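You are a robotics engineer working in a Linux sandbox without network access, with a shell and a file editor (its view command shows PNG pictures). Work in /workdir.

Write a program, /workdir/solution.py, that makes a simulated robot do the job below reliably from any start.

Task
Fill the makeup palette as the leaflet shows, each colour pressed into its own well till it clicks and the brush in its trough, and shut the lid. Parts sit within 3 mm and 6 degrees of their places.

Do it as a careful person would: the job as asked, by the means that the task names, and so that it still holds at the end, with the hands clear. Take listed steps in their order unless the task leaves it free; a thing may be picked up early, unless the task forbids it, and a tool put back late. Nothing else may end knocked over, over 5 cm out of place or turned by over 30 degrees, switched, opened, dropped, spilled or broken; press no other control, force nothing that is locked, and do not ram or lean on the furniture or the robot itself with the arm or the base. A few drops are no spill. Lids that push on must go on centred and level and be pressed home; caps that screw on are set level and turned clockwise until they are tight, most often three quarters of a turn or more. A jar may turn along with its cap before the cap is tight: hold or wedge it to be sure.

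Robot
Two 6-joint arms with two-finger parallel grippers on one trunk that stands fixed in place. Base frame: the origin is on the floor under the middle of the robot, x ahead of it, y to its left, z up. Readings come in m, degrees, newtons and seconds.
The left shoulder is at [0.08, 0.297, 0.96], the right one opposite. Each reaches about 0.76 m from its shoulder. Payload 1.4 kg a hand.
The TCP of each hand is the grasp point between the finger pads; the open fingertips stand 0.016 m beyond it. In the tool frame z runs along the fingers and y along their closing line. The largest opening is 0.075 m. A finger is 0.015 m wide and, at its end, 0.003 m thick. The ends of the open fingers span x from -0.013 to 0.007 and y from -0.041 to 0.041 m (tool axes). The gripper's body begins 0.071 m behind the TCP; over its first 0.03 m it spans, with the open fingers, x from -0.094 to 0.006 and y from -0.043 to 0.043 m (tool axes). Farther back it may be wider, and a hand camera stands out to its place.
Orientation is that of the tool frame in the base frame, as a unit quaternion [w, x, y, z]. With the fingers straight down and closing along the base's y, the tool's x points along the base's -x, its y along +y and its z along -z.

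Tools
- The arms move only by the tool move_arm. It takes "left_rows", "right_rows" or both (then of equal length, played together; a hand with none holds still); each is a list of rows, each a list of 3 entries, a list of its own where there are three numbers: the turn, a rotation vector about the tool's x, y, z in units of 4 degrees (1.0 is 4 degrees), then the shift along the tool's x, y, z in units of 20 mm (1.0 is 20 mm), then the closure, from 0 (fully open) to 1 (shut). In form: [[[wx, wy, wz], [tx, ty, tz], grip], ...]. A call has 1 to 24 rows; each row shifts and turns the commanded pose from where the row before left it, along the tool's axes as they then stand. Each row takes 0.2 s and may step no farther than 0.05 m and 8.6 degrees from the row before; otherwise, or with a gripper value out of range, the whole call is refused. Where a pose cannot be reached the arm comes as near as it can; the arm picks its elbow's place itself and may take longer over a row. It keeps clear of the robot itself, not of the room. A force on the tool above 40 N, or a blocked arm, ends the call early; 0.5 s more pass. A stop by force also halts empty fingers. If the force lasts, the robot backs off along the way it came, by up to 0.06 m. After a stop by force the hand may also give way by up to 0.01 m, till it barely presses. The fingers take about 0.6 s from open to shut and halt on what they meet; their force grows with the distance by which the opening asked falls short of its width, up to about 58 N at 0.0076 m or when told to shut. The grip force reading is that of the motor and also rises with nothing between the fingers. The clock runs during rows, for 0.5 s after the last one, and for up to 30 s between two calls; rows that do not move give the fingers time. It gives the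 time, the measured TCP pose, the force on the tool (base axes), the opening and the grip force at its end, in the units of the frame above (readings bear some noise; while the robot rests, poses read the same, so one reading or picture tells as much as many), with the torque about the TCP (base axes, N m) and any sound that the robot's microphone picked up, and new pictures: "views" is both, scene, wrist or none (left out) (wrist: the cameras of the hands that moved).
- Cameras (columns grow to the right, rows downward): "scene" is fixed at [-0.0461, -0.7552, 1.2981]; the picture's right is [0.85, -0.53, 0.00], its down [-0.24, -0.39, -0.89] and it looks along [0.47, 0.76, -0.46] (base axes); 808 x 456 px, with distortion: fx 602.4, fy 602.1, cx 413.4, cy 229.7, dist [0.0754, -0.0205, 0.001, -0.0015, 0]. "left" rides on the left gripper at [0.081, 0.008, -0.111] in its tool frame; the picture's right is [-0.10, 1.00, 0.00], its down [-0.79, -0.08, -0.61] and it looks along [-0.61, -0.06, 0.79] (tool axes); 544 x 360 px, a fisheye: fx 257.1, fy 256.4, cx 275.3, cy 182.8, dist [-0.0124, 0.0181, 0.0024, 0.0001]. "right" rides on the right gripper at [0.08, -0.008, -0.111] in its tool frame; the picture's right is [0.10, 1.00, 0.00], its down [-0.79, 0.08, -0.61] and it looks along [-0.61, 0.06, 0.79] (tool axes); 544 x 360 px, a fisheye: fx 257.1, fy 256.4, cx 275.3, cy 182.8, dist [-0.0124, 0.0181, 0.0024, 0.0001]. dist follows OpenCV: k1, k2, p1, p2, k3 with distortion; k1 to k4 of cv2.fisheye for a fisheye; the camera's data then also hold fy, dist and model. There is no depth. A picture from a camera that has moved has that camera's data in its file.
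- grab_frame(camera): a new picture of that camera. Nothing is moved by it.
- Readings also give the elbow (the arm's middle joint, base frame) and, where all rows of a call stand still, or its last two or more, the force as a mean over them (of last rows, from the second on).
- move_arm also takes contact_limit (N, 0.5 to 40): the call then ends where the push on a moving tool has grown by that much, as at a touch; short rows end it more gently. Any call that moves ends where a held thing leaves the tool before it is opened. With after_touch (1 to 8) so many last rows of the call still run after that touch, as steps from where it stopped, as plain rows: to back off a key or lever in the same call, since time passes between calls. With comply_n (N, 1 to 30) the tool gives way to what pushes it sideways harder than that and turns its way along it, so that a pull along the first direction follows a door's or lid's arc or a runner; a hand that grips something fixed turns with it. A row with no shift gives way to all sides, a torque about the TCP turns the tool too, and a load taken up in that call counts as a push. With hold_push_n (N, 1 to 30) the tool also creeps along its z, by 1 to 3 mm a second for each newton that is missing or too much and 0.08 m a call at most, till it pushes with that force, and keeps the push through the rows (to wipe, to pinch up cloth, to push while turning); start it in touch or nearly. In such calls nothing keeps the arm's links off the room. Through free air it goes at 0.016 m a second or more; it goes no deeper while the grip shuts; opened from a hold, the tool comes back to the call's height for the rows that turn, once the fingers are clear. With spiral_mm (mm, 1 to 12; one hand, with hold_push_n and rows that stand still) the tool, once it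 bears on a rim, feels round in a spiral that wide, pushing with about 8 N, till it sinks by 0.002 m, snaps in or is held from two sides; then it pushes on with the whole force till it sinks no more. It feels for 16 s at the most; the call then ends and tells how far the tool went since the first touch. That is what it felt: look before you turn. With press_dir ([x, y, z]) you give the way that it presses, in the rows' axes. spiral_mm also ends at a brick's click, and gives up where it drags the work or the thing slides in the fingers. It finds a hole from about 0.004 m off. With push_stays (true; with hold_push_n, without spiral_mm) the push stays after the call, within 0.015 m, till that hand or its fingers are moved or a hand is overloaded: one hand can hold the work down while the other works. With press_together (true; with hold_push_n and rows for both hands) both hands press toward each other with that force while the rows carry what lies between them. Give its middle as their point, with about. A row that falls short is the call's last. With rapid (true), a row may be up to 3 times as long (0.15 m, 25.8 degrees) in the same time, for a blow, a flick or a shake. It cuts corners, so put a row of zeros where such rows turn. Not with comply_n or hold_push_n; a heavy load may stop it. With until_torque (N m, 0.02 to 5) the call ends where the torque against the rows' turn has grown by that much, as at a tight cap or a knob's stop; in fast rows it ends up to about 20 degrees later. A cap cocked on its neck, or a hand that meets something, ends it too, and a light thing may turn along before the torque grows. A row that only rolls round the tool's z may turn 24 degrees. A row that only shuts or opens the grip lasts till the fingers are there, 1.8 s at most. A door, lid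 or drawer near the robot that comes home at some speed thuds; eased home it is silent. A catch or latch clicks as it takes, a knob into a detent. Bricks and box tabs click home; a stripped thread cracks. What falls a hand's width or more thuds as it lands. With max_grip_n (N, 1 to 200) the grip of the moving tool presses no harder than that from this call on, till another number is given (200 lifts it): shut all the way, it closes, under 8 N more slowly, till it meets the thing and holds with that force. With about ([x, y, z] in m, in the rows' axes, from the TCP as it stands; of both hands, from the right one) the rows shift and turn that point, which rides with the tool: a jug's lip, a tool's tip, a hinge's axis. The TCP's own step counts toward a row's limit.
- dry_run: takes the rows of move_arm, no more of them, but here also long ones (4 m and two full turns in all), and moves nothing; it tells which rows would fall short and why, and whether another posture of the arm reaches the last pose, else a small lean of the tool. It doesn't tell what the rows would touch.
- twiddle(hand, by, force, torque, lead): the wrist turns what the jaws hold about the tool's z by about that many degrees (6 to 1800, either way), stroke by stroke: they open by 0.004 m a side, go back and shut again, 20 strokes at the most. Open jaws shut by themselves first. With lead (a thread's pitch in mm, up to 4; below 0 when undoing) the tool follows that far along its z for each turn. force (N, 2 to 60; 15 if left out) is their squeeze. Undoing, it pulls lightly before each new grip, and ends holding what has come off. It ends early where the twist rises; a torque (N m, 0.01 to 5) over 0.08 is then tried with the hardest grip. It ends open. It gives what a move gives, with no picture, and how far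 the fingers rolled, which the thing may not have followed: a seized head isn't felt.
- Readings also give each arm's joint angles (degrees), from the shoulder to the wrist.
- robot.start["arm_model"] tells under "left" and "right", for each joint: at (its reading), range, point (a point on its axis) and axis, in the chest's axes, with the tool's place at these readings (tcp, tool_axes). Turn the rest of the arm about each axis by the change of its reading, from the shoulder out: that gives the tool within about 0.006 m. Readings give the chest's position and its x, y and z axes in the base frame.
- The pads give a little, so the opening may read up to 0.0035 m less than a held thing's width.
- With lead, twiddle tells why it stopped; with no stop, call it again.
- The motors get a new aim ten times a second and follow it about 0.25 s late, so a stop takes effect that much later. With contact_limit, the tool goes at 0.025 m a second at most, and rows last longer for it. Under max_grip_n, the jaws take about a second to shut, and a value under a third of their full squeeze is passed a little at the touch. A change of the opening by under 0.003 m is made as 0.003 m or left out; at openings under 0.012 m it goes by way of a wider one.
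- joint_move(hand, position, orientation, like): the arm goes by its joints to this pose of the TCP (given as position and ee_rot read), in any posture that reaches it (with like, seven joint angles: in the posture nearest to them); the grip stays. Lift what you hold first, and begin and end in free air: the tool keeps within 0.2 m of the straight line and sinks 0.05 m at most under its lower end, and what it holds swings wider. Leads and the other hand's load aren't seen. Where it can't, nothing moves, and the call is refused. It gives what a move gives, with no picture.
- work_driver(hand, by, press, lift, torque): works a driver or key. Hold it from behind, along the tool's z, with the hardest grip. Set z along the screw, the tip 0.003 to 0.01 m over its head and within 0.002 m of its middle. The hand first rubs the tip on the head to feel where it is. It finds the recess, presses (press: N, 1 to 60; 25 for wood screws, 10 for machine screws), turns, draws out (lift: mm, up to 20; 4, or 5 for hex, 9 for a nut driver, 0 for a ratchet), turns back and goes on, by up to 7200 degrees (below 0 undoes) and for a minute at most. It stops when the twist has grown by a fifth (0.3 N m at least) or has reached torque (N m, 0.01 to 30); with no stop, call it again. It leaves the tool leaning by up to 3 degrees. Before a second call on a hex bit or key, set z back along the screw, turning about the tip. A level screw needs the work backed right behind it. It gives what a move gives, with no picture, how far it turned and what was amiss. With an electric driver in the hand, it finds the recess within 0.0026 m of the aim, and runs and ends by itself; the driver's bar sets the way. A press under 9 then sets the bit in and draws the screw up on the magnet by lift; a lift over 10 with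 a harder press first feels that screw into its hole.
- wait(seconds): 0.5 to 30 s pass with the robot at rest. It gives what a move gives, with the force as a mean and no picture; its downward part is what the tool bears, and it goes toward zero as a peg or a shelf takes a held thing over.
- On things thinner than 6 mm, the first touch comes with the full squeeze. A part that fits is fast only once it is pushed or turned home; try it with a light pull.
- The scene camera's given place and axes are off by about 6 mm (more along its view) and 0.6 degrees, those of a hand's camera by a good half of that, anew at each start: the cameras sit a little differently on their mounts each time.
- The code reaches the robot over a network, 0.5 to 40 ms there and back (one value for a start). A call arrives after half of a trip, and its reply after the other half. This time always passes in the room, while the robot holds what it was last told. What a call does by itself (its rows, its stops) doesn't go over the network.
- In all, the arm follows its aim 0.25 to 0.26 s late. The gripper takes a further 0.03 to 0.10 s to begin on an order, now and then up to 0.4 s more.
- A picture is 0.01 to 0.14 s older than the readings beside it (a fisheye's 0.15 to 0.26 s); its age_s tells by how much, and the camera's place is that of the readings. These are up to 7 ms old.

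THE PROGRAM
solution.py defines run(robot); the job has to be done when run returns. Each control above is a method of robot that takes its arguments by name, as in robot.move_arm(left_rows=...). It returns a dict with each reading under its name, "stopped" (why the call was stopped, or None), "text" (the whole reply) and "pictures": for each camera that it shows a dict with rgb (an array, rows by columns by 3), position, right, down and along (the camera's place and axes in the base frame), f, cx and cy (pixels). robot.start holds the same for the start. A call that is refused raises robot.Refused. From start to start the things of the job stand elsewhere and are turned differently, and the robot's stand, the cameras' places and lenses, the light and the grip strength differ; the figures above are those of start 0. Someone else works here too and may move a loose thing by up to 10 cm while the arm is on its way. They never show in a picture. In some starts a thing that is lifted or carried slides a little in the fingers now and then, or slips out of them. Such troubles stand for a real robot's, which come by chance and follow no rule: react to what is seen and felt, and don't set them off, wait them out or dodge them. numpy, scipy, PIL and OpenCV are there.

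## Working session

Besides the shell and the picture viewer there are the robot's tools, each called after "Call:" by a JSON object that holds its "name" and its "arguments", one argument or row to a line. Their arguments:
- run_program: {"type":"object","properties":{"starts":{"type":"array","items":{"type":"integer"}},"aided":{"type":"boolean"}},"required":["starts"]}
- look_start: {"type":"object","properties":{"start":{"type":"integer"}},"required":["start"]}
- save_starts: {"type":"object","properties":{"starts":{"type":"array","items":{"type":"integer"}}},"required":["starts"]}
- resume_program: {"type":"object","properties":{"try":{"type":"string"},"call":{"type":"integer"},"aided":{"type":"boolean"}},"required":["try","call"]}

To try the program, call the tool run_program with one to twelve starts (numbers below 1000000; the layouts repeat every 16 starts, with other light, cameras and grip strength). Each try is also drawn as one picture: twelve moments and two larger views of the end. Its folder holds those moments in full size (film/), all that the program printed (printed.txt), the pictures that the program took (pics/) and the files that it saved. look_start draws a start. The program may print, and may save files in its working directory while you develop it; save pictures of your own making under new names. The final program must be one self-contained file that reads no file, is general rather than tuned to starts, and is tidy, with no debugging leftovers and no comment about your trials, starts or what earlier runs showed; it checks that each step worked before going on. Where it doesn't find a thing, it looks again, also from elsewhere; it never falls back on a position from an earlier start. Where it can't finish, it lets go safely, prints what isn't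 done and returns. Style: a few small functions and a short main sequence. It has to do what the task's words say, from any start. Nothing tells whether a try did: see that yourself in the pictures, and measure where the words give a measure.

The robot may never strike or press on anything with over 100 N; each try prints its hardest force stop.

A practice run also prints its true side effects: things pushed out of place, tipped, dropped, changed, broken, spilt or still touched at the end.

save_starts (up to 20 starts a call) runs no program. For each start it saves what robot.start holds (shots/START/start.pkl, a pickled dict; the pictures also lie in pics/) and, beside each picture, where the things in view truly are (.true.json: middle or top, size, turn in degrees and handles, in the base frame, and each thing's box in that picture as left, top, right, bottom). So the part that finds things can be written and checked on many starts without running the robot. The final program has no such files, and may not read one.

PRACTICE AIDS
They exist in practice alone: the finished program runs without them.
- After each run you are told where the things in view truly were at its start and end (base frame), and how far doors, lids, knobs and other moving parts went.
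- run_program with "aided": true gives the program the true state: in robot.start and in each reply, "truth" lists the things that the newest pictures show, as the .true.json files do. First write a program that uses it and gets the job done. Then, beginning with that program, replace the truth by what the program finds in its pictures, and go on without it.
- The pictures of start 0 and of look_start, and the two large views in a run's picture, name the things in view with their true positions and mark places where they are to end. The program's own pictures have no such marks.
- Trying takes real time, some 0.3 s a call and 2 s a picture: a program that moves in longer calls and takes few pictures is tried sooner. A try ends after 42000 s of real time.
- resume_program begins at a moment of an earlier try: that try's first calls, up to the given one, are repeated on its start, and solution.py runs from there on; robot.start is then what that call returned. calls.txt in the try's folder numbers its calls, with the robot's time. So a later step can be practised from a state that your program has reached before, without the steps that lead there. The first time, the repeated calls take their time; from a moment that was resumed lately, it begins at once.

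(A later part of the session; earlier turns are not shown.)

```bash
cd /workdir && cat src/g_*.py src/h_*.py src/i_*.py
```

```text
# ---------------------------------------------------------------- choosing grips
# A cost is near 0 for an easy pose, near 1 for an awkward one and infinite for one that can't be had.

TILTS = rad([-25, -20, -15, -5, 5, 12, 19, 26, 33, 39, 44, 48])
TURNS = {shape: spin(2, np.arange(n) * 2 * np.pi / n) for shape, n in (("square", 4), ("round", 16), ("brush", 2))}
GRIPS = {**TURNS, "square": spin(2, rad([way + askew for askew in (0, -15, 15) for way in (0, 90, 180, 270)]))}
SPAN = {"square": 0.048, "round": 0.048, "brush": 0.034}
WAYS = [(1, 1), (1, -1), (-1, 1), (-1, -1)]
GRIP_HEIGHT, HOVER = 0.007, 0.05
PAD = np.array([0.0015, 0, 0.012])


def hold(tilt):
    """Tool pose for gripping a thing, in the thing's frame."""
    T = pointing(0, tilt) @ frame(p=-PAD)
    return shift(z=GRIP_HEIGHT - apply(T, [(x, 0, TIP[2]) for x in (-0.001, 0.007)])[:, 2].min()) @ T


HOLDS = np.array([hold(tilt) for tilt in TILTS])
TILT_COST = ((TILTS - rad(14)) / rad(40)) ** 2
STEEP_COST = ((TILTS - TILTS.clip(rad(-5), rad(35))) / rad(14)) ** 2


def backed(T, distance=HOVER):
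    """The pose drawn up and back along the fingers."""
    return frame(p=distance * unit(2 * UP - T[..., :3, 2])) @ T


def tipped(shape, way, back=1.0, lean=1.0):
    """A thing over its well, drawn back from one corner and leaning so that this corner dips in first."""
    corner, slope = np.r_[np.multiply(way, CORNER[shape]), 0], lean * rad(np.multiply(way, SLOPE[shape]))
    return frame(turn([-slope[1], slope[0], 0]), corner - back * BACK[shape] * np.r_[way, 0]) @ frame(p=-corner)


CORNER = {"square": (0.014, 0.014), "round": (0.0106, 0.0106), "brush": (0.055, 0.0065)}
SLOPE = {"square": (14, 14), "round": (14, 14), "brush": (3.5, 24)}
BACK = {"square": 0.006, "round": 0.006, "brush": 0.005}


def strain(scene, side, poses, opening, boxes, touched=()):
    """Cost of tool poses. The fingers may meet the table and the boxes in touched; the rest of the arm may not."""
    q = scene.calibration.joints(side, poses)
    room, cost = joint_room(q), np.full(q.shape[:-1], np.inf)
    able = room > rad(3)
    centres, radii = arm_spheres(side, inverse(side, poses[able]), opening)
    finger = np.arange(len(radii)) < 2 * len(FINGER)
    free = np.minimum(clearance(centres[:, finger], radii[finger], boxes) + 0.003,
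                      clearance(centres[:, ~finger], radii[~finger], [TABLE_TOP, *boxes, *touched]))
    near = centres[:, :2 * len(FINGER) + len(HAND), 0].min(1) < 0.25
    free[near] = np.minimum(free[near], clearance(*arm_spheres(side, q[able][near], opening), ROBOT_BASE) - 0.005)
    awkward = np.maximum(1 - room[able] / rad(22), 0) ** 2 * 1.5 + np.maximum(1 - free / 0.025, 0) ** 2
    cost[able] = np.where(free > 0.006, awkward, np.inf)
    return cost


def worst(scene, side, stages, *surroundings):
    """Cost of moves, each given by a few poses that it passes; stages holds one stack of poses for each."""
    stages = np.broadcast_arrays(*stages)
    cost = np.zeros(stages[0].shape[:-2])
    for poses in stages:
        left = np.isfinite(cost)
        if left.any():
            cost[left] = np.maximum(cost[left], strain(scene, side, poses[left], *surroundings))
    return cost


def grip_costs(scene, thing, pose, palette):
    """Cost of taking or leaving a thing at a pose, by side, turn and tilt."""
    G = pose @ GRIPS[thing.shape][:, None] @ HOLDS
    cost = TILT_COST + [worst(scene, side, [G, backed(G)], SPAN[thing.shape], scene.obstacles(side, palette, thing))
                        for side in SIDES]
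    cost[:, len(TURNS[thing.shape]):] += 0.7
    return cost


def well_costs(scene, side, k, palette, holds=HOLDS):
    """Cost of setting a thing into well k, by turn, hold and leading corner."""
    shape, around = SHAPES[k], (0.04, scene.furniture(side) + [lid_box(palette, scene.lid)], [palette_box(palette)])
    W = well_frame(palette, k) @ TURNS[shape][:, None]
    level = worst(scene, side, [shift(z=-0.005) @ W @ holds, backed(W @ holds, HOVER - 0.012)], *around)
    cost, able = np.full(level.shape + (len(WAYS),), np.inf), np.isfinite(level)
    for i, way in enumerate(WAYS):
        push = W[..., :3, :3] @ unit(np.r_[way, 0.0])
        leaning = (shift(z=-0.003) @ W @ tipped(shape, way) @ holds)[able]
        outward = push @ unit(W[0, 0, :3, 3] - SHOULDER[side]) + np.zeros_like(level)
        cost[able, i] = np.maximum(level[able], strain(scene, side, leaning, *around)) + 0.3 * outward[able].clip(0)
        if shape == "brush":
            cost[(push @ palette[:3, 1] > 0)[:, 0], :, i] = np.inf
    return cost


def setting_costs(scene, k, palette):
    return TILT_COST + STEEP_COST + [well_costs(scene, side, k, palette).min(-1) for side in SIDES]


def match(shape, taking, leaving):
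    """Cost, side, turn at the start, turn at the end and tilt of the best carry. Only a pan may be left turned."""
    cost = taking[:, :, None] + leaving[:, None, :len(TURNS[shape])]
    if shape == "brush":
        cost[:, [0, 1], [1, 0]] = np.inf
    side, *rest = np.unravel_index(cost.argmin(), cost.shape)
    return cost.min(), SIDES[side], *rest


# ---------------------------------------------------------------- putting things by

def free_spots(scene, thing, palettes):
    """Poses on the table that leave the fingers room beside the other things and the palette at any of its poses."""
    boxes = [thing_box(other) for other in scene.loose(thing)] + [leaflet_box(scene.leaflet), *ROBOT_BASE]
    boxes += [box(P, (-0.12, -0.072, 0), (0.12, 0.13, 0.02)) for P in palettes]
    yaws = {"square": (-30, 0, 30), "round": (0,), "brush": range(0, 360, 30)}[thing.shape]
    spots = np.array([lying(x, y, rad(yaw)) for x in np.arange(0.24, 0.66, 0.025)
                      for y in np.arange(-0.45, 0.45, 0.025) for yaw in yaws])
    S = thing_spheres(thing.shape)
    spots = spots[clearance(apply(spots, S[:, :3]), S[:, 3], boxes) > 0.03]
    return [T for T in spots if scene.inland(apply(T, S[:, :3])) > 0.005]


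def plan_relay(scene, k, palettes, rng):
    """Cost, spot and carry for putting thing k by, so that it can go into its well at the palette's last pose."""
    thing, best = scene.things[k], (np.inf, None, None)
    taking, setting = grip_costs(scene, thing, thing.pose, palettes[0]), setting_costs(scene, k, palettes[-1])
    spots = free_spots(scene, thing, palettes) if np.isfinite(taking.min()) else []
    for i in rng.permutation(len(spots))[:120]:
        there = grip_costs(scene, thing, spots[i], palettes[0])
        carry = match(thing.shape, taking, there)
        cost = carry[0] + 0.5 * gap(spots[i], thing.pose)
        if cost < best[0]:
            there = there if len(palettes) == 1 else grip_costs(scene, thing, spots[i], palettes[-1])
            cost += min(match(thing.shape, there, setting)[0], HOPELESS + min(there.min(), 2))
            best = min(best, (cost, spots[i], carry), key=lambda plan: plan[0])
    return best


HOPELESS = 6


# ---------------------------------------------------------------- shutting the lid

LID_ARC = rad([100, 80, 55, 30, 8])
LID_SPOT = np.array([0, 0.136, 0.013])


def stances(side, point):
    """Tool axes from which to work at a point, and their cost."""
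    yaw, tilt = rad(list(itertools.product(range(-90, 91, 30), (-15, 0, 12, 22, 32, 40, 46)))).T
    toward = np.arctan2(*(point - SHOULDER[side])[1::-1])
    return pointing(toward + yaw, tilt), ((tilt - rad(12)) / rad(40)) ** 2 + 0.1 * yaw ** 2


def tip_at(point, axes):
    return frame(p=point) @ axes @ frame(p=-TIP)


def plan_press(scene, side, point, near=None):
    """Cost and pose for pressing hard on a point with shut fingers."""
    axes, cost = stances(side, point)
    G = tip_at(point, axes)
    cost += worst(scene, side, [G, backed(G, 0.03)], 0, scene.furniture(side) + [lid_box(scene.palette, scene.lid)] *
                  int(scene.lid > 0.5), [palette_box(scene.palette)])
    for force in (15, 32):
        q = scene.calibration.joints(side, G)
        q += give(side, q, -force * UP)
        cost[(joint_room(q) < rad(1)) | (clearance(*arm_spheres(side, q, 0), ROBOT_BASE) < 0.01)] += 3
    if near is not None:
        cost += 0.3 * np.linalg.norm(G[:, :3, :3] - near[:3, :3], axis=(1, 2))
    return cost.min(), G[cost.argmin()]


def plan_closing(scene, palette):
    """Cost, side, first pose and point on the lid for hooking shut fingers over the lid and drawing it down."""
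    best, lid = (np.inf,), lid_frame(palette, scene.lid)
    slim = box(lid, (-0.12, 0, 0), (0.12, LID_LENGTH, 0.012))
    spots = LID_SPOT + np.array([(x, 0, 0) for x in (-0.103, 0, 0.103)])[:, None, None]
    behind = np.array([(0, 0, z) for z in (0.018, 0.028, 0.04)])[:, None]
    for side in SIDES:
        axes, cost = stances(side, palette[:3, 3])
        first = tip_at(apply(lid, spots + behind), axes)
        cost = 0.5 * cost + 3 * behind[..., 2] + 0.5 * worst(
            scene, side, [first, backed(first, 0.02), backed(first, 0.04)], 0, scene.furniture(side) + [slim])
        along = np.zeros(cost.shape)
        for angle in LID_ARC[LID_ARC < scene.lid]:
            left, lids = np.isfinite(cost + along), [lid_box(palette, max(angle - ahead, 0)) for ahead in (0, 0.25)]
            poses = tip_at(apply(lid_frame(palette, angle), spots + 0 * behind), axes)[left]
            along[left] = np.maximum(along[left], strain(scene, side, poses, 0, scene.furniture(side), lids))
        i = np.unravel_index((cost + along).argmin(), cost.shape)
        best = min(best, ((cost + along)[i], side, first[i], spots[i[0], 0, 0]), key=lambda plan: plan[0])
    return best


# ---------------------------------------------------------------- moving the palette

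def handles(scene):
    """Frames, on the palette, of the ribs that can be pinched: between empty wells, and beside the trough."""
    empty = [np.array(WELLS[k]) for k in range(12) if not scene.things[k].seated]
    pairs = [(a, b) for a, b in itertools.permutations(empty, 2) if np.linalg.norm(a - b) < 0.05]
    pairs += [pair for y in (-0.03, 0.02) for pair in itertools.permutations(np.array([[0.093, y], [0.139, y]]))]
    return np.array([lying(*(a + b) / 2, np.arctan2(*(b - a)[::-1]) + np.pi / 2, WELL_FLOOR - GRIP_HEIGHT)
                     for a, b in pairs])


def sweep(start, goal):
    return [blend(start, goal, f) for f in np.linspace(0, 1, 7)]


def in_the_way(scene, palettes):
    """Wells of the loose things that the palette would come near."""
    def room(thing, poses):
        S = thing_spheres(thing.shape)
        return clearance(apply(thing.pose, S[:, :3])[None], S[:, 3], [palette_box(P) for P in poses])[0]
    return [k for k, thing in enumerate(scene.things)
            if not thing.seated and room(thing, palettes[1:]) < min(0.02, room(thing, palettes[:1]) - 0.003)]


def outlook(scene, palette, cleared, limit):
    """Cost of all the steps left with the palette at this pose, the next one counting most; given up at limit."""
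    todo = [k for k, thing in enumerate(scene.things) if not thing.seated]
    total, later = 0, 0.5 if len(todo) > LAST_STEPS else 1.5
    for k in todo:
        thing, weight = scene.things[k], 3 if k == todo[0] else later
        if total < limit and (k == todo[0] or k in (3, 4, 8, 11, 12)):
            total += weight * min(setting_costs(scene, k, palette).min(), HOPELESS)
        if total < limit and k not in cleared:
            total += (3 if k == todo[0] else 0.5) * min(grip_costs(scene, thing, thing.pose, palette).min(), HOPELESS)
    if total < limit:
        total += later * min(plan_closing(scene, palette)[0], HOPELESS)
    return total


LAST_STEPS = 5


def worth_dragging(scene, k):
    """Whether step k is hard with the palette where it is; near the end, while there are still ribs to take, any step."""
    thing, late = scene.things[k], len(WELLS) - k <= LAST_STEPS
    costs = [setting_costs(scene, j, scene.palette).min() for j in range(k, len(WELLS) if late else k + 1)]
    costs += [grip_costs(scene, thing, thing.pose, scene.palette).min() - 0.8]
    return max(costs + ([plan_closing(scene, scene.palette)[0]] if late else [])) > 1.1


def plan_drag(scene, rng):
    """Palette poses, side and hold of the drag that helps most, with the things to clear first; None if none helps."""
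    start, ribs = scene.palette, handles(scene)[:, None] @ HOLDS[3:]
    rib_cost = TILT_COST[3:] + 4 * np.linalg.norm(ribs[..., :2, 3], axis=-1)

    def around(side, palette):
        return 0.043, scene.furniture(side) + [lid_box(palette, scene.lid)], [palette_box(palette)]
    first = [worst(scene, side, [start @ ribs, backed(start @ ribs)], *around(side, start)) for side in SIDES]
    taking = [np.inf if thing.seated else grip_costs(scene, thing, thing.pose, start).min() for thing in scene.things]
    best, plan, centre = outlook(scene, start, (), np.inf) - 1, None, start
    for n in range(DRAG_TRIES):
        scale = 1 if n < 0.7 * DRAG_TRIES else 0.25
        dx, dy, yaw = rng.normal(0, scale, 3) * [0.08, 0.11, 0.7] * rng.uniform(0.4, 1)
        goal = shift(dx, dy) @ (start if scale == 1 else centre) @ spin(2, yaw)
        palettes = sweep(start, goal)
        if not stands_clear(scene, palettes):
            continue
        cleared = in_the_way(scene, palettes)
        cost = sum(0.7 + 0.5 * taking[k] for k in cleared) + 2 * gap(start, goal) + 0.3 * abs(between(start, goal)[5])
        if cost >= best:
            continue
        pulls = np.array(first)
        for i, side in enumerate(SIDES):
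            for P in palettes[::-2][:3]:
                left = np.isfinite(pulls[i])
                pulls[i][left] = np.maximum(pulls[i][left], strain(scene, side, P @ ribs[left], *around(side, P)))
        pulls += rib_cost
        cost += 0.5 * pulls.min()
        cost += outlook(scene, goal, cleared, best - cost)
        if cost < best:
            side, *rib = np.unravel_index(pulls.argmin(), pulls.shape)
            best, plan, centre = cost, (palettes, SIDES[side], ribs[tuple(rib)], cleared), goal
    return plan


DRAG_TRIES = 500


def stands_clear(scene, palettes):
    """Whether the palette ends on the table and, with its lid, comes no nearer to the leaflet than is safe."""
    rim = beads((-0.12, 0, 0, 0.01), (0.12, 0, 0, 0.01), 5)

    def room(P):
        rails = [P @ shift(y=-0.072)] + [lid_frame(P, scene.lid) @ shift(y=r) for r in (0, 0.08, LID_LENGTH)]
        return clearance(apply(np.array(rails), rim[:, :3]), rim[:, 3], [leaflet_box(scene.leaflet), *ROBOT_BASE]).min()
    return scene.inland(apply(palettes[-1], box_corners(*PALETTE_HALF, 0, 0))) > -0.02 and \
        min(room(P) for P in palettes[1:]) >= min(0.03, room(palettes[0]))


# ---------------------------------------------------------------- finding the palette

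class Map:
    """A view redrawn as the level plane at height z: rows run along x, columns along y."""

    def __init__(self, view, z, step, mask, low=(0.12, -0.56), high=(0.86, 0.56)):
        x, y = np.meshgrid(np.arange(low[0], high[0], step), np.arange(low[1], high[1], step), indexing="ij")
        self.points, self.step = np.stack([x, y, np.full_like(x, z)], -1), step
        uv = view.project(self.points)
        self.valid = within(mask, uv) & (unit(self.points - view.eye)[..., 2] < -0.25)
        self.rgb = sample(view.rgb, uv)

    def local(self, radius, yaw):
        """Coordinates, in a frame turned by yaw, of the cells of a kernel."""
        n = int(radius / self.step) + 1
        x, y = np.mgrid[-n:n + 1, -n:n + 1] * self.step
        return x * np.cos(yaw) + y * np.sin(yaw), y * np.cos(yaw) - x * np.sin(yaw)


def correlate(image, kernel):
    return cv2.filter2D(image.astype(np.float32), -1, kernel.astype(np.float32), borderType=cv2.BORDER_CONSTANT)


def see_fingers(view, calibration):
    fit = Fit(view, view.grey, view.lens, lambda eye, reach: finger_edges(view.opening), view.tool,
              [0.004] * 3 + [0.006] * 3, (12, 8, 5, 3, 2))
    if fit.quality > 0.6:
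        calibration.see_fingers(fit)
    view.place(calibration)


def fit_palette(view, start, empty, mask, wide):
    spread, reaches = ([0.02] * 3 + [0.06] * 3, (16, 12, 8, 5, 3, 3, 2)) if wide else ([0.004] * 3 + [0.02] * 3, (8, 5, 3, 2))
    fit = Fit(view, view.grey, mask, lambda eye, reach: palette_edges(eye, empty if reach <= 5 else ()),
              start, spread, reaches)
    fit.good = fit.quality > 0.62 and fit.matched.sum() > 60
    return fit


def palette_mask(view, scene, arm):
    """The pixels in which the palette can show."""
    things = [thing_box(thing) for thing in scene.things if thing.seated]
    if arm.load:
        hx, hy = np.add(HALF[arm.load.shape], 0.003)
        things.append(box(view.tool @ arm.held, (-hx, -hy, -0.002), (hx, hy, HEIGHT + 0.002)))
    return view.clear_of(things + lid_bars(scene.palette, scene.lid)[:3])


def check_palette(view, scene, arm):
    """Whether the view shows the palette about where it is thought to be; it refines the calibration if so."""
    mask = palette_mask(view, scene, arm)
    for wide in (False, True):
        fit = fit_palette(view, scene.palette, scene.empty, mask, wide)
        if fit.good and scene.calibration.see_palette(fit):
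            view.place(scene.calibration)
            return True
    return False


def search_palette(view, empty):
    """The best fit of the palette to the darkest patch of its size."""
    top = Map(view, TABLE + PALETTE_TOP, 0.004, view.open)
    grey = top.rgb.mean(2)
    dark = np.clip((0.5 - grey / np.percentile(view.grey[view.open], 75)) * 8, -1, 1) * top.valid
    found = []
    for yaw in rad(np.arange(0, 180, 6)):
        x, y = top.local(0.17, yaw)
        outside = np.maximum(np.abs(x) - PALETTE_HALF[0], np.abs(y) - PALETTE_HALF[1])
        score = correlate(dark, (outside < 0) - 1.5 * ((outside >= 0) & (outside < 0.02)))
        found.append((score.max(), *top.points.reshape(-1, 3)[score.argmax(), :2], yaw))
    _, x, y, yaw = max(found)
    fits = [fit_palette(view, lying(x, y, yaw + flip), empty, view.open, True) for flip in (0, np.pi)]
    return max(fits, key=lambda fit: fit.matched.sum())


def locate_palette(views, calibration, empty):
    """Find the palette anywhere, and let each view of it refine the calibration."""
    fits = sorted((search_palette(view, empty) for view in views), key=lambda fit: -fit.matched.sum() * fit.quality)
    if not fits[0].good:
        return False
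    calibration.palette_moved(fits[0].pose, 0.1)
    for fit in fits:
        if not (fit.good and calibration.see_palette(fit)):
            fit.view.place(calibration)
            fit = fit_palette(fit.view, calibration.palette(), empty, fit.view.open, True)
            if fit.good:
                calibration.see_palette(fit)
    for view in views:
        view.place(calibration)
    return True



# ---------------------------------------------------------------- reading the leaflet

# The palettes printed on it, each as middle and two half sides; the last is the view from above.
PRINTS = np.array([[(x, y), (0.0376, -0.0044), (0.0034, 0.0204)] for x, y in
                   ((-0.1526, 0.023), (-0.0524, 0.023), (0.0478, 0.023), (0.148, 0.023), (-0.1546, -0.1104))] +
                  [[(x, -0.076), (0.042, -0.0052), (0.004, 0.0236)] for x in (-0.0506, 0.0494)] +
                  [[(0.15, -0.082), (0.0454, 0), (0, 0.0272)]])


def printed(points):
    """Points given in half sides of a palette, on each of the printed ones."""
    P = np.insert(np.asarray(points, float), 0, 1, axis=-1) @ PRINTS
    return np.insert(P, 2, 0, axis=-1)


PRINT_EDGES = np.array([np.vstack([edge(a, b, np.cross(b - a, UP), 8) for a, b in zip(P, np.roll(P, -1, 0))])
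                        for P in printed([(-1, -1), (1, -1), (1, 1), (-1, 1)])])
PRINTED_WELLS = printed(np.divide(WELLS[:12], PALETTE_HALF))[-1]


def print_contrast(view, poses):
    """How much darker than the paper around them the printed palettes are, for each pose of the leaflet."""
    points = printed([(-0.6, 0), (0, 0), (0.6, 0), (-1.25, 0), (1.25, 0), (-0.5, -1.55), (0.5, -1.55), (0, 1.7)])
    uv = view.project(apply(poses, points.reshape(-1, 3))).reshape(len(poses), len(PRINTS), -1, 2)
    grey = sample(cv2.GaussianBlur(view.grey, (0, 0), 2), uv)
    contrast = 1 - grey[..., :3].max(-1) / (np.sort(grey[..., 3:])[..., :2].mean(-1) + 5)
    return (contrast.clip(-0.1, 0.3) * within(view.open, uv).all(-1)).sum(1)


def fit_leaflet(view, start, prints, spread, reaches):
    return Fit(view, view.grey, view.open, lambda eye, reach: prints.reshape(-1, 9), start, spread, reaches)


def locate_leaflet(views):
    poses = np.array([standing(x, y, rad(yaw)) for x in np.arange(0.4, 0.8, 0.016)
                      for y in np.arange(-0.4, 0.45, 0.02) for yaw in range(-114, -65, 8)])
    start = poses[sum(print_contrast(view, poses) for view in views).argmax()]
    fits = [fit_leaflet(view, start, PRINT_EDGES, [0.015] * 3 + [0.02, 0.06, 0.04], (12, 8, 5, 3, 2)) for view in views]
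    fits = [fit for fit in fits if fit.quality > 0.6 and fit.matched.sum() > 50]
    if fits:
        places = [(*apply(fit.pose, LEAFLET_FOOT).mean(0)[:2], heading(fit.pose)) for fit in fits]
        return standing(*np.median(places, 0))


def read_leaflet(view, leaflet):
    """Size in pixels and colours of the pans in the view from above; size 0 if they can't all be seen."""
    whole = fit_leaflet(view, leaflet, PRINT_EDGES, [0.01] * 3 + [0.02, 0.04, 0.03], (12, 8, 5, 3))
    fit = fit_leaflet(view, whole.pose, PRINT_EDGES[-1], [0.002] * 3 + [0.005] * 3, (3, 2))
    uv = view.project(apply(fit.pose, PRINTED_WELLS[:, None] + circle(0.0016, 0, 6)[:, :3]))
    if fit.matched.sum() < 22 or not within(view.open, uv).all():
        return 0, None
    size = np.linalg.norm(uv[:, :3] - uv[:, 3:], axis=-1).min() * HALF["square"][0] / 0.0042
    paper = sample(view.rgb, view.project(apply(fit.pose, printed([(-0.5, -1.5), (0.5, -1.5)])[-1]))).mean(0)
    return size, sample(view.rgb, uv).mean(1) / paper
```

```bash
cd /workdir && cat src/j_*.py src/k_*.py
```

```text
# ---------------------------------------------------------------- finding the pans and the brush

YAWS = {"square": rad(np.arange(0, 90, 10)), "round": np.zeros(1), "brush": rad(np.arange(0, 360, 4))}
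LEVEL = [0.005, 0.005, 0.0015, 0.015, 0.015, 0.15]


def table_mask(view, scene):
    palette = box(scene.palette, (-0.122, -0.074, 0), (0.122, 0.078, PALETTE_TOP))
    return view.clear_of([palette, leaflet_box(scene.leaflet), *lid_bars(scene.palette, scene.lid)])


def contrast_between(a, b):
    """Difference of two colours, in which a change of hue counts more than shade does."""
    d = np.log((a + 10) / (b + 10))
    return np.linalg.norm(d - 0.6 * d.mean(-1, keepdims=True), axis=-1)


def peaks(top, score, least, count):
    score = cv2.GaussianBlur(score.astype(np.float32), (0, 0), 0.8) * top.valid
    found = (score > least) & (score == cv2.dilate(score, np.ones((13, 13))))
    return top.points[found][np.argsort(-score[found])][:count]


def blobs(view, mask, *area):
    """Where pans may lie, ringed by edges and calm within; and where the brush's small dark tip may be."""
    top = Map(view, TABLE + 0.011, 0.002, mask, *area)
    top.valid &= np.linalg.norm(top.points - view.eye, axis=-1) < 0.68
    log = np.log(top.rgb + 10)
    light, slopes, ring = log.mean(2), np.gradient(log, axis=(0, 1)), 0
    for way in circle(1 / top.step, 0, 8)[:4, :2]:
        step = np.linalg.norm(np.tensordot(unit(way), slopes, 1), axis=-1).clip(0, 0.25) ** 0.5 * top.valid
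        for side in (way, -way):
            calm, *rim = (np.roll(step, np.round(r * side).astype(int), (0, 1)) for r in (0.006, 0.013, 0.015, 0.017, 0.019))
            ring += (np.max(rim, 0) - calm) / 8
    wide, narrow = (cv2.GaussianBlur(light, (0, 0), width / top.step) for width in (0.012, 0.003))
    return peaks(top, ring, 0.04, 20), peaks(top, wide - narrow, 0.08, 30)


def silhouette_score(view, mask, shape, poses):
    """How well the picture's edges run along the thing's silhouette, for poses that are turned alike."""
    edges = thing_edges(shape, apply(inv(poses[0]), view.eye), inner=False)
    inner, outer = (view.project(apply(poses, edges[:, :3] + d * edges[:, 6:] + [0, 0, d] * (edges[:, 2:3] - 0.0065) / 0.009))
                    for d in (-0.0016, 0.0016))
    seen = within(mask, inner) & within(mask, outer)
    step = np.sqrt(np.minimum(contrast_between(sample(view.rgb, inner), sample(view.rgb, outer)), 0.5))
    return (step * seen).sum(1) / np.maximum(seen.sum(1), 0.7 * len(edges))


def brush_score(view, mask, poses):
    """How well the picture shows a pale handle, a copper ferrule and a dark tip, for each pose."""
    def colours(points):
        uv = view.project(apply(poses, points))
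        return np.where(within(mask, uv)[..., None], np.log(sample(view.rgb, uv) + 5), np.nan)
    across = [(0, HEIGHT)] + [(y, z) for y in (-0.0095, 0.0095) for z in (0, HEIGHT)]
    handle = colours([(x, y, z) for x in np.linspace(-0.047, 0.014, 5) for y, z in across]).reshape(-1, 5, 5, 3)
    light = handle.mean(-1)
    ridge = np.nan_to_num(light[..., 0] - np.maximum(light[..., 1:3].min(-1), light[..., 3:].min(-1)))
    ferrule, tip, *beside = np.swapaxes(colours([(0.028, 0, 0.009), (0.044, 0, 0.008), (0.044, 0.019, 0.004),
                                                 (0.044, -0.019, 0.004), (0.076, 0, 0.004)]), 0, 1)
    dark = np.fmin.reduce(np.mean(beside, -1)) - tip.mean(-1)
    red = (ferrule - np.fmax.reduce(handle[:, :, 0], 1)) @ [1, 0, -1]
    parts = np.nan_to_num([ridge.clip(-0.2, 0.3).mean(1) * 3, dark.clip(0, 0.8), red.clip(0, 0.4) * 1.5])
    return np.cbrt(parts.clip(0).prod(0))


def score_of(view, mask, shape, poses):
    return brush_score(view, mask, poses) if shape == "brush" else silhouette_score(view, mask, shape, poses)


def scan(view, mask, shape, point):
    """Score and pose with which a thing fits a blob best. The brush's blob is its dark end."""
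    steps = np.arange(-0.009, 0.01, 0.003)
    shifts = frame(p=[(point[0] + x, point[1] + y, TABLE) for x in steps for y in steps])
    poses = spin(2, YAWS[shape])[:, None] @ shift(-0.043 * (shape == "brush"))
    poses = (shifts @ poses).reshape(1 if shape == "brush" else len(poses), -1, 4, 4)
    scores = np.array([score_of(view, mask, shape, turned) for turned in poses])
    return scores.max(), poses.reshape(-1, 4, 4)[scores.argmax()]


def fit_thing(view, mask, shape, start, spread=LEVEL, reaches=(4, 3, 2)):
    return Fit(view, view.rgb, mask, lambda eye, reach: thing_edges(shape, eye), start, spread, reaches)


def identify(view, mask, point, shapes):
    """The thing at a blob, with its colour against the table's and a weight for how well it is seen; or None."""
    def colour(points):
        uv = view.project(apply(fit.pose, points))
        seen = within(mask, uv)
        return np.median(sample(view.rgb, uv[seen]) + 3, 0) if seen.mean() > 0.25 else np.full(3, np.nan)
    best, found = 0.2, None
    for shape in shapes:
        score, pose = scan(view, mask, shape, point)
        if score > 0.24:
            fit = fit_thing(view, mask, shape, pose)
            merit = fit.quality * (score if shape == "brush" else score_of(view, mask, shape, fit.pose[None])[0])
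            tone = 100 * colour(circle(0.006, HEIGHT, 8)[:, :3]) / colour(circle(HALF[shape][0] + 0.022, 0, 24)[:, :3])
            if merit > best and fit.quality > 0.62 and fit.seen.mean() > 0.6 and np.isfinite(tone).all():
                best, found = merit, Thing(shape, levelled(fit.pose), tone)
                found.range = np.linalg.norm(view.eye - fit.pose[:3, 3])
                found.weight = (fit.quality - 0.55) * fit.seen.mean() ** 2 / max(found.range, 0.3) ** 2 / 4
    return found


def sightings(view, scene, *area):
    mask, found = table_mask(view, scene), []
    for points, shapes in zip(blobs(view, mask, *area), (("square", "round"), ("brush",))):
        for point in points:
            if all(np.linalg.norm(point - thing.pose[:3, 3]) > 0.028 for thing in found):
                found += filter(None, [identify(view, mask, point, shapes)])
    return found


def merge(sighted):
    """One thing for each group of sightings at the same place, the surest first."""
    sighted, things = sorted(sighted, key=lambda thing: -thing.weight), []
    while sighted:
        group = [thing for thing in sighted if gap(thing.pose, sighted[0].pose) < 0.028]
        sighted = [thing for thing in sighted if thing not in group]
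        shape = max(HALF, key=lambda shape: sum(thing.weight for thing in group if thing.shape == shape))
        group = [thing for thing in group if thing.shape == shape]
        weights = [thing.weight for thing in group]
        x, y = np.average([thing.pose[:2, 3] for thing in group], 0, weights)
        things.append(Thing(shape, lying(x, y, heading(group[0].pose)), np.median([thing.colour for thing in group], 0)))
        things[-1].weight = sum(weights)
    return sorted(things, key=lambda thing: -thing.weight)


def assign(things, printed_colours):
    """The things in the order of their wells, or None if some are missing."""
    pans = [thing for thing in things if thing.shape != "brush" and thing.weight > 0.3]
    brushes = [thing for thing in things if thing.shape == "brush" and thing.weight > 0.3]
    if len(pans) < 12 or not brushes:
        return None
    seen = np.array([thing.colour for thing in pans])
    doubt = [[0.3 * (thing.shape != shape) + 0.1 / thing.weight for thing in pans] for shape in SHAPES[:12]]
    chosen = np.arange(12)
    for _ in range(4):
        wanted = (printed_colours - printed_colours.mean(0)) / printed_colours.std(0) * seen[chosen].std(0)
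        wanted = np.maximum(wanted + seen[chosen].mean(0), 5)
        miss = contrast_between(wanted[:, None], seen)
        wells, chosen = linear_sum_assignment(miss + doubt)
    if miss[wells, chosen].max() < 0.4:
        return [Thing(shape, pans[i].pose, pans[i].colour) for shape, i in zip(SHAPES, chosen)] + brushes[:1]


def notice(view, scene, *area):
    """Move the loose things to where the view shows them; gives those that it shows."""
    things, seen = scene.loose(), sightings(view, scene, *area)
    cost = np.ones((len(things), len(seen)))
    for (i, thing), (j, other) in itertools.product(enumerate(things), enumerate(seen)):
        way = gap(thing.pose, other.pose)
        if (thing.shape == "brush") == (other.shape == "brush") and (way < 0.03 or thing.lost or way < 0.13):
            cost[i, j] = contrast_between(thing.colour, other.colour) + 0.15 * (thing.shape != other.shape) + \
                (way > 0.03) * (0.1 + 0.04 / other.weight)
    pairs = [(things[i], seen[j]) for i, j in zip(*linear_sum_assignment(cost.clip(0, 0.45))) if cost[i, j] < 0.4]
    for thing, other in pairs:
        if other.shape == thing.shape and (other.range < 0.35 or thing.lost or gap(thing.pose, other.pose) > 0.03):
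            thing.move_to(other.pose)
    return [thing for thing, other in pairs if other.shape == thing.shape]


def around(pose, radius):
    return pose[:2, 3] - radius, pose[:2, 3] + radius


def check_load(view, arm):
    """Whether the view shows the load between the fingers; it tells how the load sits there if so."""
    spread, fits = [0.004, 0.0007, 0.0012, 0.015, 0.06, 0.015], []
    for x, pitch in ((0, 0), (0.005, 0), (-0.005, 0), (0, 0.25), (0, -0.25)):
        fits.append(fit_thing(view, view.open, arm.load.shape, view.tool @ arm.held @ shift(x) @ spin(1, pitch),
                              spread, (7, 5, 3, 2)))
        if fits[-1].quality > 0.85:
            break
    fit = max(fits, key=lambda fit: fit.quality)
    if fit.quality > 0.55:
        arm.held = inv(view.tool) @ fit.pose
    return fit.quality > 0.55


# ---------------------------------------------------------------- getting about

def leg_costs(scene, arm, starts, ends):
    """Cost of moving the joints straight from each start to its end."""
    counts = (np.abs(ends - starts) @ [0.5, 0.45, 0.35, 0.25, 0.25, 0.12] / 0.02).astype(int) + 1
    leg = np.repeat(np.arange(len(counts)), counts)
    part = np.concatenate([(np.arange(n) + 0.5) / n for n in counts])[:, None]
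    poses = forward(arm.side, starts[leg] * (1 - part) + ends[leg] * part)
    boxes = scene.obstacles(arm.side, scene.palette) + [TABLE_TOP]
    cost = 1 + 6 * np.minimum(strain(scene, arm.side, poses, arm.opening, boxes), BARRED)
    if arm.load:
        S = thing_spheres(arm.load.shape)
        room = clearance(apply(poses @ arm.held, S[:, :3]), S[:, 3], boxes)
        cost += 6 * np.where(room > 0, np.maximum(1 - room / 0.02, 0) ** 2, BARRED)
    return np.bincount(leg, cost)


BARRED = 200


def route(scene, arm, goal):
    """Joint angles of the stations on a clear way to the goal."""
    ends = inverse(arm.side, np.array([arm.pose, goal]))
    if leg_costs(scene, arm, ends[:1], ends[1:])[0] < 6 + 100 * np.linalg.norm(goal[:3, 3] - arm.pose[:3, 3]):
        return ends
    stations = [PARKED[arm.side]]
    for T in (arm.pose, goal):
        inward = unit((SHOULDER[arm.side] - T[:3, 3]) * [1, 1, 0])
        stations += [frame(p=h * (UP + k * inward)) @ T for h in (0.025, 0.06, 0.12, 0.18) for k in (0, 0.7)]
        stations += [backed(T, 0.04), T @ shift(z=-0.06)]
    stations = np.vstack([inverse(arm.side, np.array(stations)),
                          ends.mean(0) + scene.rng.normal(0, 0.3, (14, 6)) * [1, 1, 1, 1, 0.3, 1]])
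    stations = np.vstack([ends, stations[leg_costs(scene, arm, stations, stations) < BARRED]])
    a, b = np.triu_indices(len(stations), 1)
    costs = np.zeros((len(stations),) * 2)
    costs[a, b] = leg_costs(scene, arm, stations[a], stations[b]) + 2
    total, previous = dijkstra(costs, directed=False, indices=1, return_predecessors=True)
    if total[0] > 6 * BARRED * 3:
        raise Trouble("no clear way")
    way = [0]
    while way[-1] != 1:
        way.append(previous[way[-1]])
    return stations[way]


def travel(scene, arm, goal):
    stations, poses = route(scene, arm, goal), []
    for a, b in zip(stations, stations[1:]):
        d = between(*forward(arm.side, np.array([a, b])))
        count = int(max(np.linalg.norm(d[:3]) / 0.03, np.linalg.norm(d[3:]) / rad(7), np.abs(b - a).max() / rad(7))) + 1
        poses += list(forward(arm.side, a + np.r_[np.arange(1, count + 1) - 0.3, count][:, None] / count * (b - a)))
    arm.follow(poses)


def park(scene, arm):
    if np.linalg.norm(between(arm.pose, PARKED[arm.side]) * [1, 1, 1, 0.1, 0.1, 0.1]) > 0.03:
        travel(scene, arm, PARKED[arm.side])


def take_arm(scene, side):
    """The arm of this side, with the other one out of its way."""
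    park(scene, scene.arms[SIDES[side == "left"]])
    return scene.arms[side]


# ---------------------------------------------------------------- looking about

SURVEY = ((0.25, 0.27, 0, -6), (0.44, 0.27, 0, 12), (0.44, 0.25, -50, 15), (0.42, 0.08, -25, 12), (0.26, 0.06, -20, -3))


def look(scene, arm):
    view = arm.look()
    if arm.opening > 0.02:
        see_fingers(view, scene.calibration)
    return view


def tour(scene):
    """Views of the whole table from high above it."""
    views = []
    for side, mirror in zip(SIDES, (1, -1)):
        arm = take_arm(scene, side)
        arm.grip(MAX_OPENING)
        for x, y, yaw, tilt in SURVEY:
            x, y = (x, y) + scene.rng.uniform(-0.01, 0.01, 2)
            travel(scene, arm, shift(x, mirror * y, 0.98) @ pointing(rad(mirror * yaw), rad(tilt)))
            views.append(look(scene, arm))
    return views


def look_at(scene, points, weights=1, nearest=0.27):
    """A view from a place, picked from many at random, that shows the points as well as may be."""
    best, screens = (-np.inf,), lid_bars(scene.palette, scene.lid) + [leaflet_box(scene.leaflet), palette_box(scene.palette)]
    for side, arm in scene.arms.items():
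        places = points[scene.rng.integers(len(points), size=300)] * [1, 1, 0] + \
            scene.rng.uniform((-0.22, -0.15, 0.86), (0.08, 0.15, 1.0), (300, 3))
        toward = np.arctan2(*(places - SHOULDER[side]).T[1::-1])
        poses = frame(p=places) @ pointing(toward + scene.rng.uniform(-1.4, 1.4, 300), scene.rng.uniform(-0.3, 0.8, 300))
        room = cv2.erode(np.pad(arm.outlook.open[1:-1, 1:-1], 1).astype(np.uint8), np.ones((21, 21))) > 0
        costs = strain(scene, side, poses, MAX_OPENING, scene.obstacles(side, scene.palette))
        for T, cost in zip(poses[costs < 0.3], costs[costs < 0.3]):
            eye = (T @ scene.calibration.mount(side))[:3, 3]
            shown = within(room, arm.outlook.project(apply(arm.outlook.tool @ inv(T), points)))
            shown &= ~blocked(eye, points - eye, screens, 0.93)
            score = np.sum(weights * shown / np.maximum(np.linalg.norm(points - eye, axis=1), nearest))
            best = max(best, (score * (1 - cost) * scene.rng.uniform(0.9, 1), side, T), key=lambda plan: plan[0])
    if best[0] <= 0:
        raise Trouble("no place to look from")
    arm = take_arm(scene, best[1])
    arm.grip(MAX_OPENING)
    travel(scene, arm, best[2])
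    view = look(scene, arm)
    check_palette(view, scene, arm)
    return view


def patch(pose, radius):
    """Points of the table around a pose."""
    return apply(levelled(pose), np.vstack([circle(r, HEIGHT, 8)[:, :3] for r in (radius / 2, radius)]))


def unseen(scene, views):
    """Points of the table near the palette, weighted by how poorly the views have shown them."""
    points = patch(scene.palette, 0)[0] + [(x, y, 0) for x, y in itertools.product(np.arange(-0.39, 0.4, 0.025), repeat=2)]
    points = points[(points[:, 0] > 0.19) & (points[:, 0] < 0.76) & (np.abs(points[:, 1]) < 0.46)]
    rims = (points[:, None] + circle(0.016, 0, 4)[:, :3])
    shown = sum(within(table_mask(view, scene), view.project(rims)).all(1) /
                np.linalg.norm(points - view.eye, axis=1) ** 2 for view in views)
    free = clearance(points[:, None], np.zeros(1), [palette_box(scene.palette), leaflet_box(scene.leaflet)]) > 0.015
    free &= apply(inv(scene.leaflet), points)[:, 2] > 0
    return points[free], np.exp(-shown[free] / 4)


def find_palette(scene):
    for _ in range(3):
        views = tour(scene)
        if locate_palette(views, scene.calibration, scene.empty):
            return views
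    raise Trouble("palette not found")


def find_colours(scene, views):
    """The colour for each well, read from the leaflet."""
    for _ in range(3):
        scene.leaflet = locate_leaflet(views)
        if scene.leaflet is None:
            views += tour(scene)
            continue
        size, colours = max((read_leaflet(view, scene.leaflet) for view in views), key=lambda reading: reading[0])
        if size > 3.5:
            return colours
        views.append(look_at(scene, apply(scene.leaflet, PRINT_EDGES[-1][:, :3]) + 0.02 * scene.leaflet[:3, 2]))
    raise Trouble("leaflet not read")


def find_things(scene, views, colours):
    """Look closer, and from other sides, till there is a thing for each well."""
    sighted = [thing for view in views for thing in sightings(view, scene)]
    for more in range(12):
        things = merge(sighted)
        found = assign([thing for thing in things if thing.weight > (0.8 if more < 6 else 0.3)], colours)
        if found:
            return found
        points, weights = unseen(scene, views)
        for thing in things:
            weights[np.linalg.norm(points - thing.pose[:3, 3], axis=1) < 0.03] += thing.weight * (thing.weight < 0.8) * 3
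        views.append(look_at(scene, points[weights > 0.2], weights[weights > 0.2]))
        sighted += sightings(views[-1], scene)
    raise Trouble("pans or brush not found")


def survey(scene):
    for arm in scene.arms.values():
        arm.slide(PARKED[arm.side], 0.04)
    views = find_palette(scene)
    scene.things = find_things(scene, views, find_colours(scene, views))
    scene.map_ground()


def find_again(scene, thing):
    for radius in (0.08, 0.12, 0.12, 0.2, 0.2):
        if thing in notice(look_at(scene, patch(thing.pose, radius)), scene):
            return
    if not any([thing in notice(view, scene) for view in tour(scene)]):
        raise Trouble("a thing is not to be found")
```

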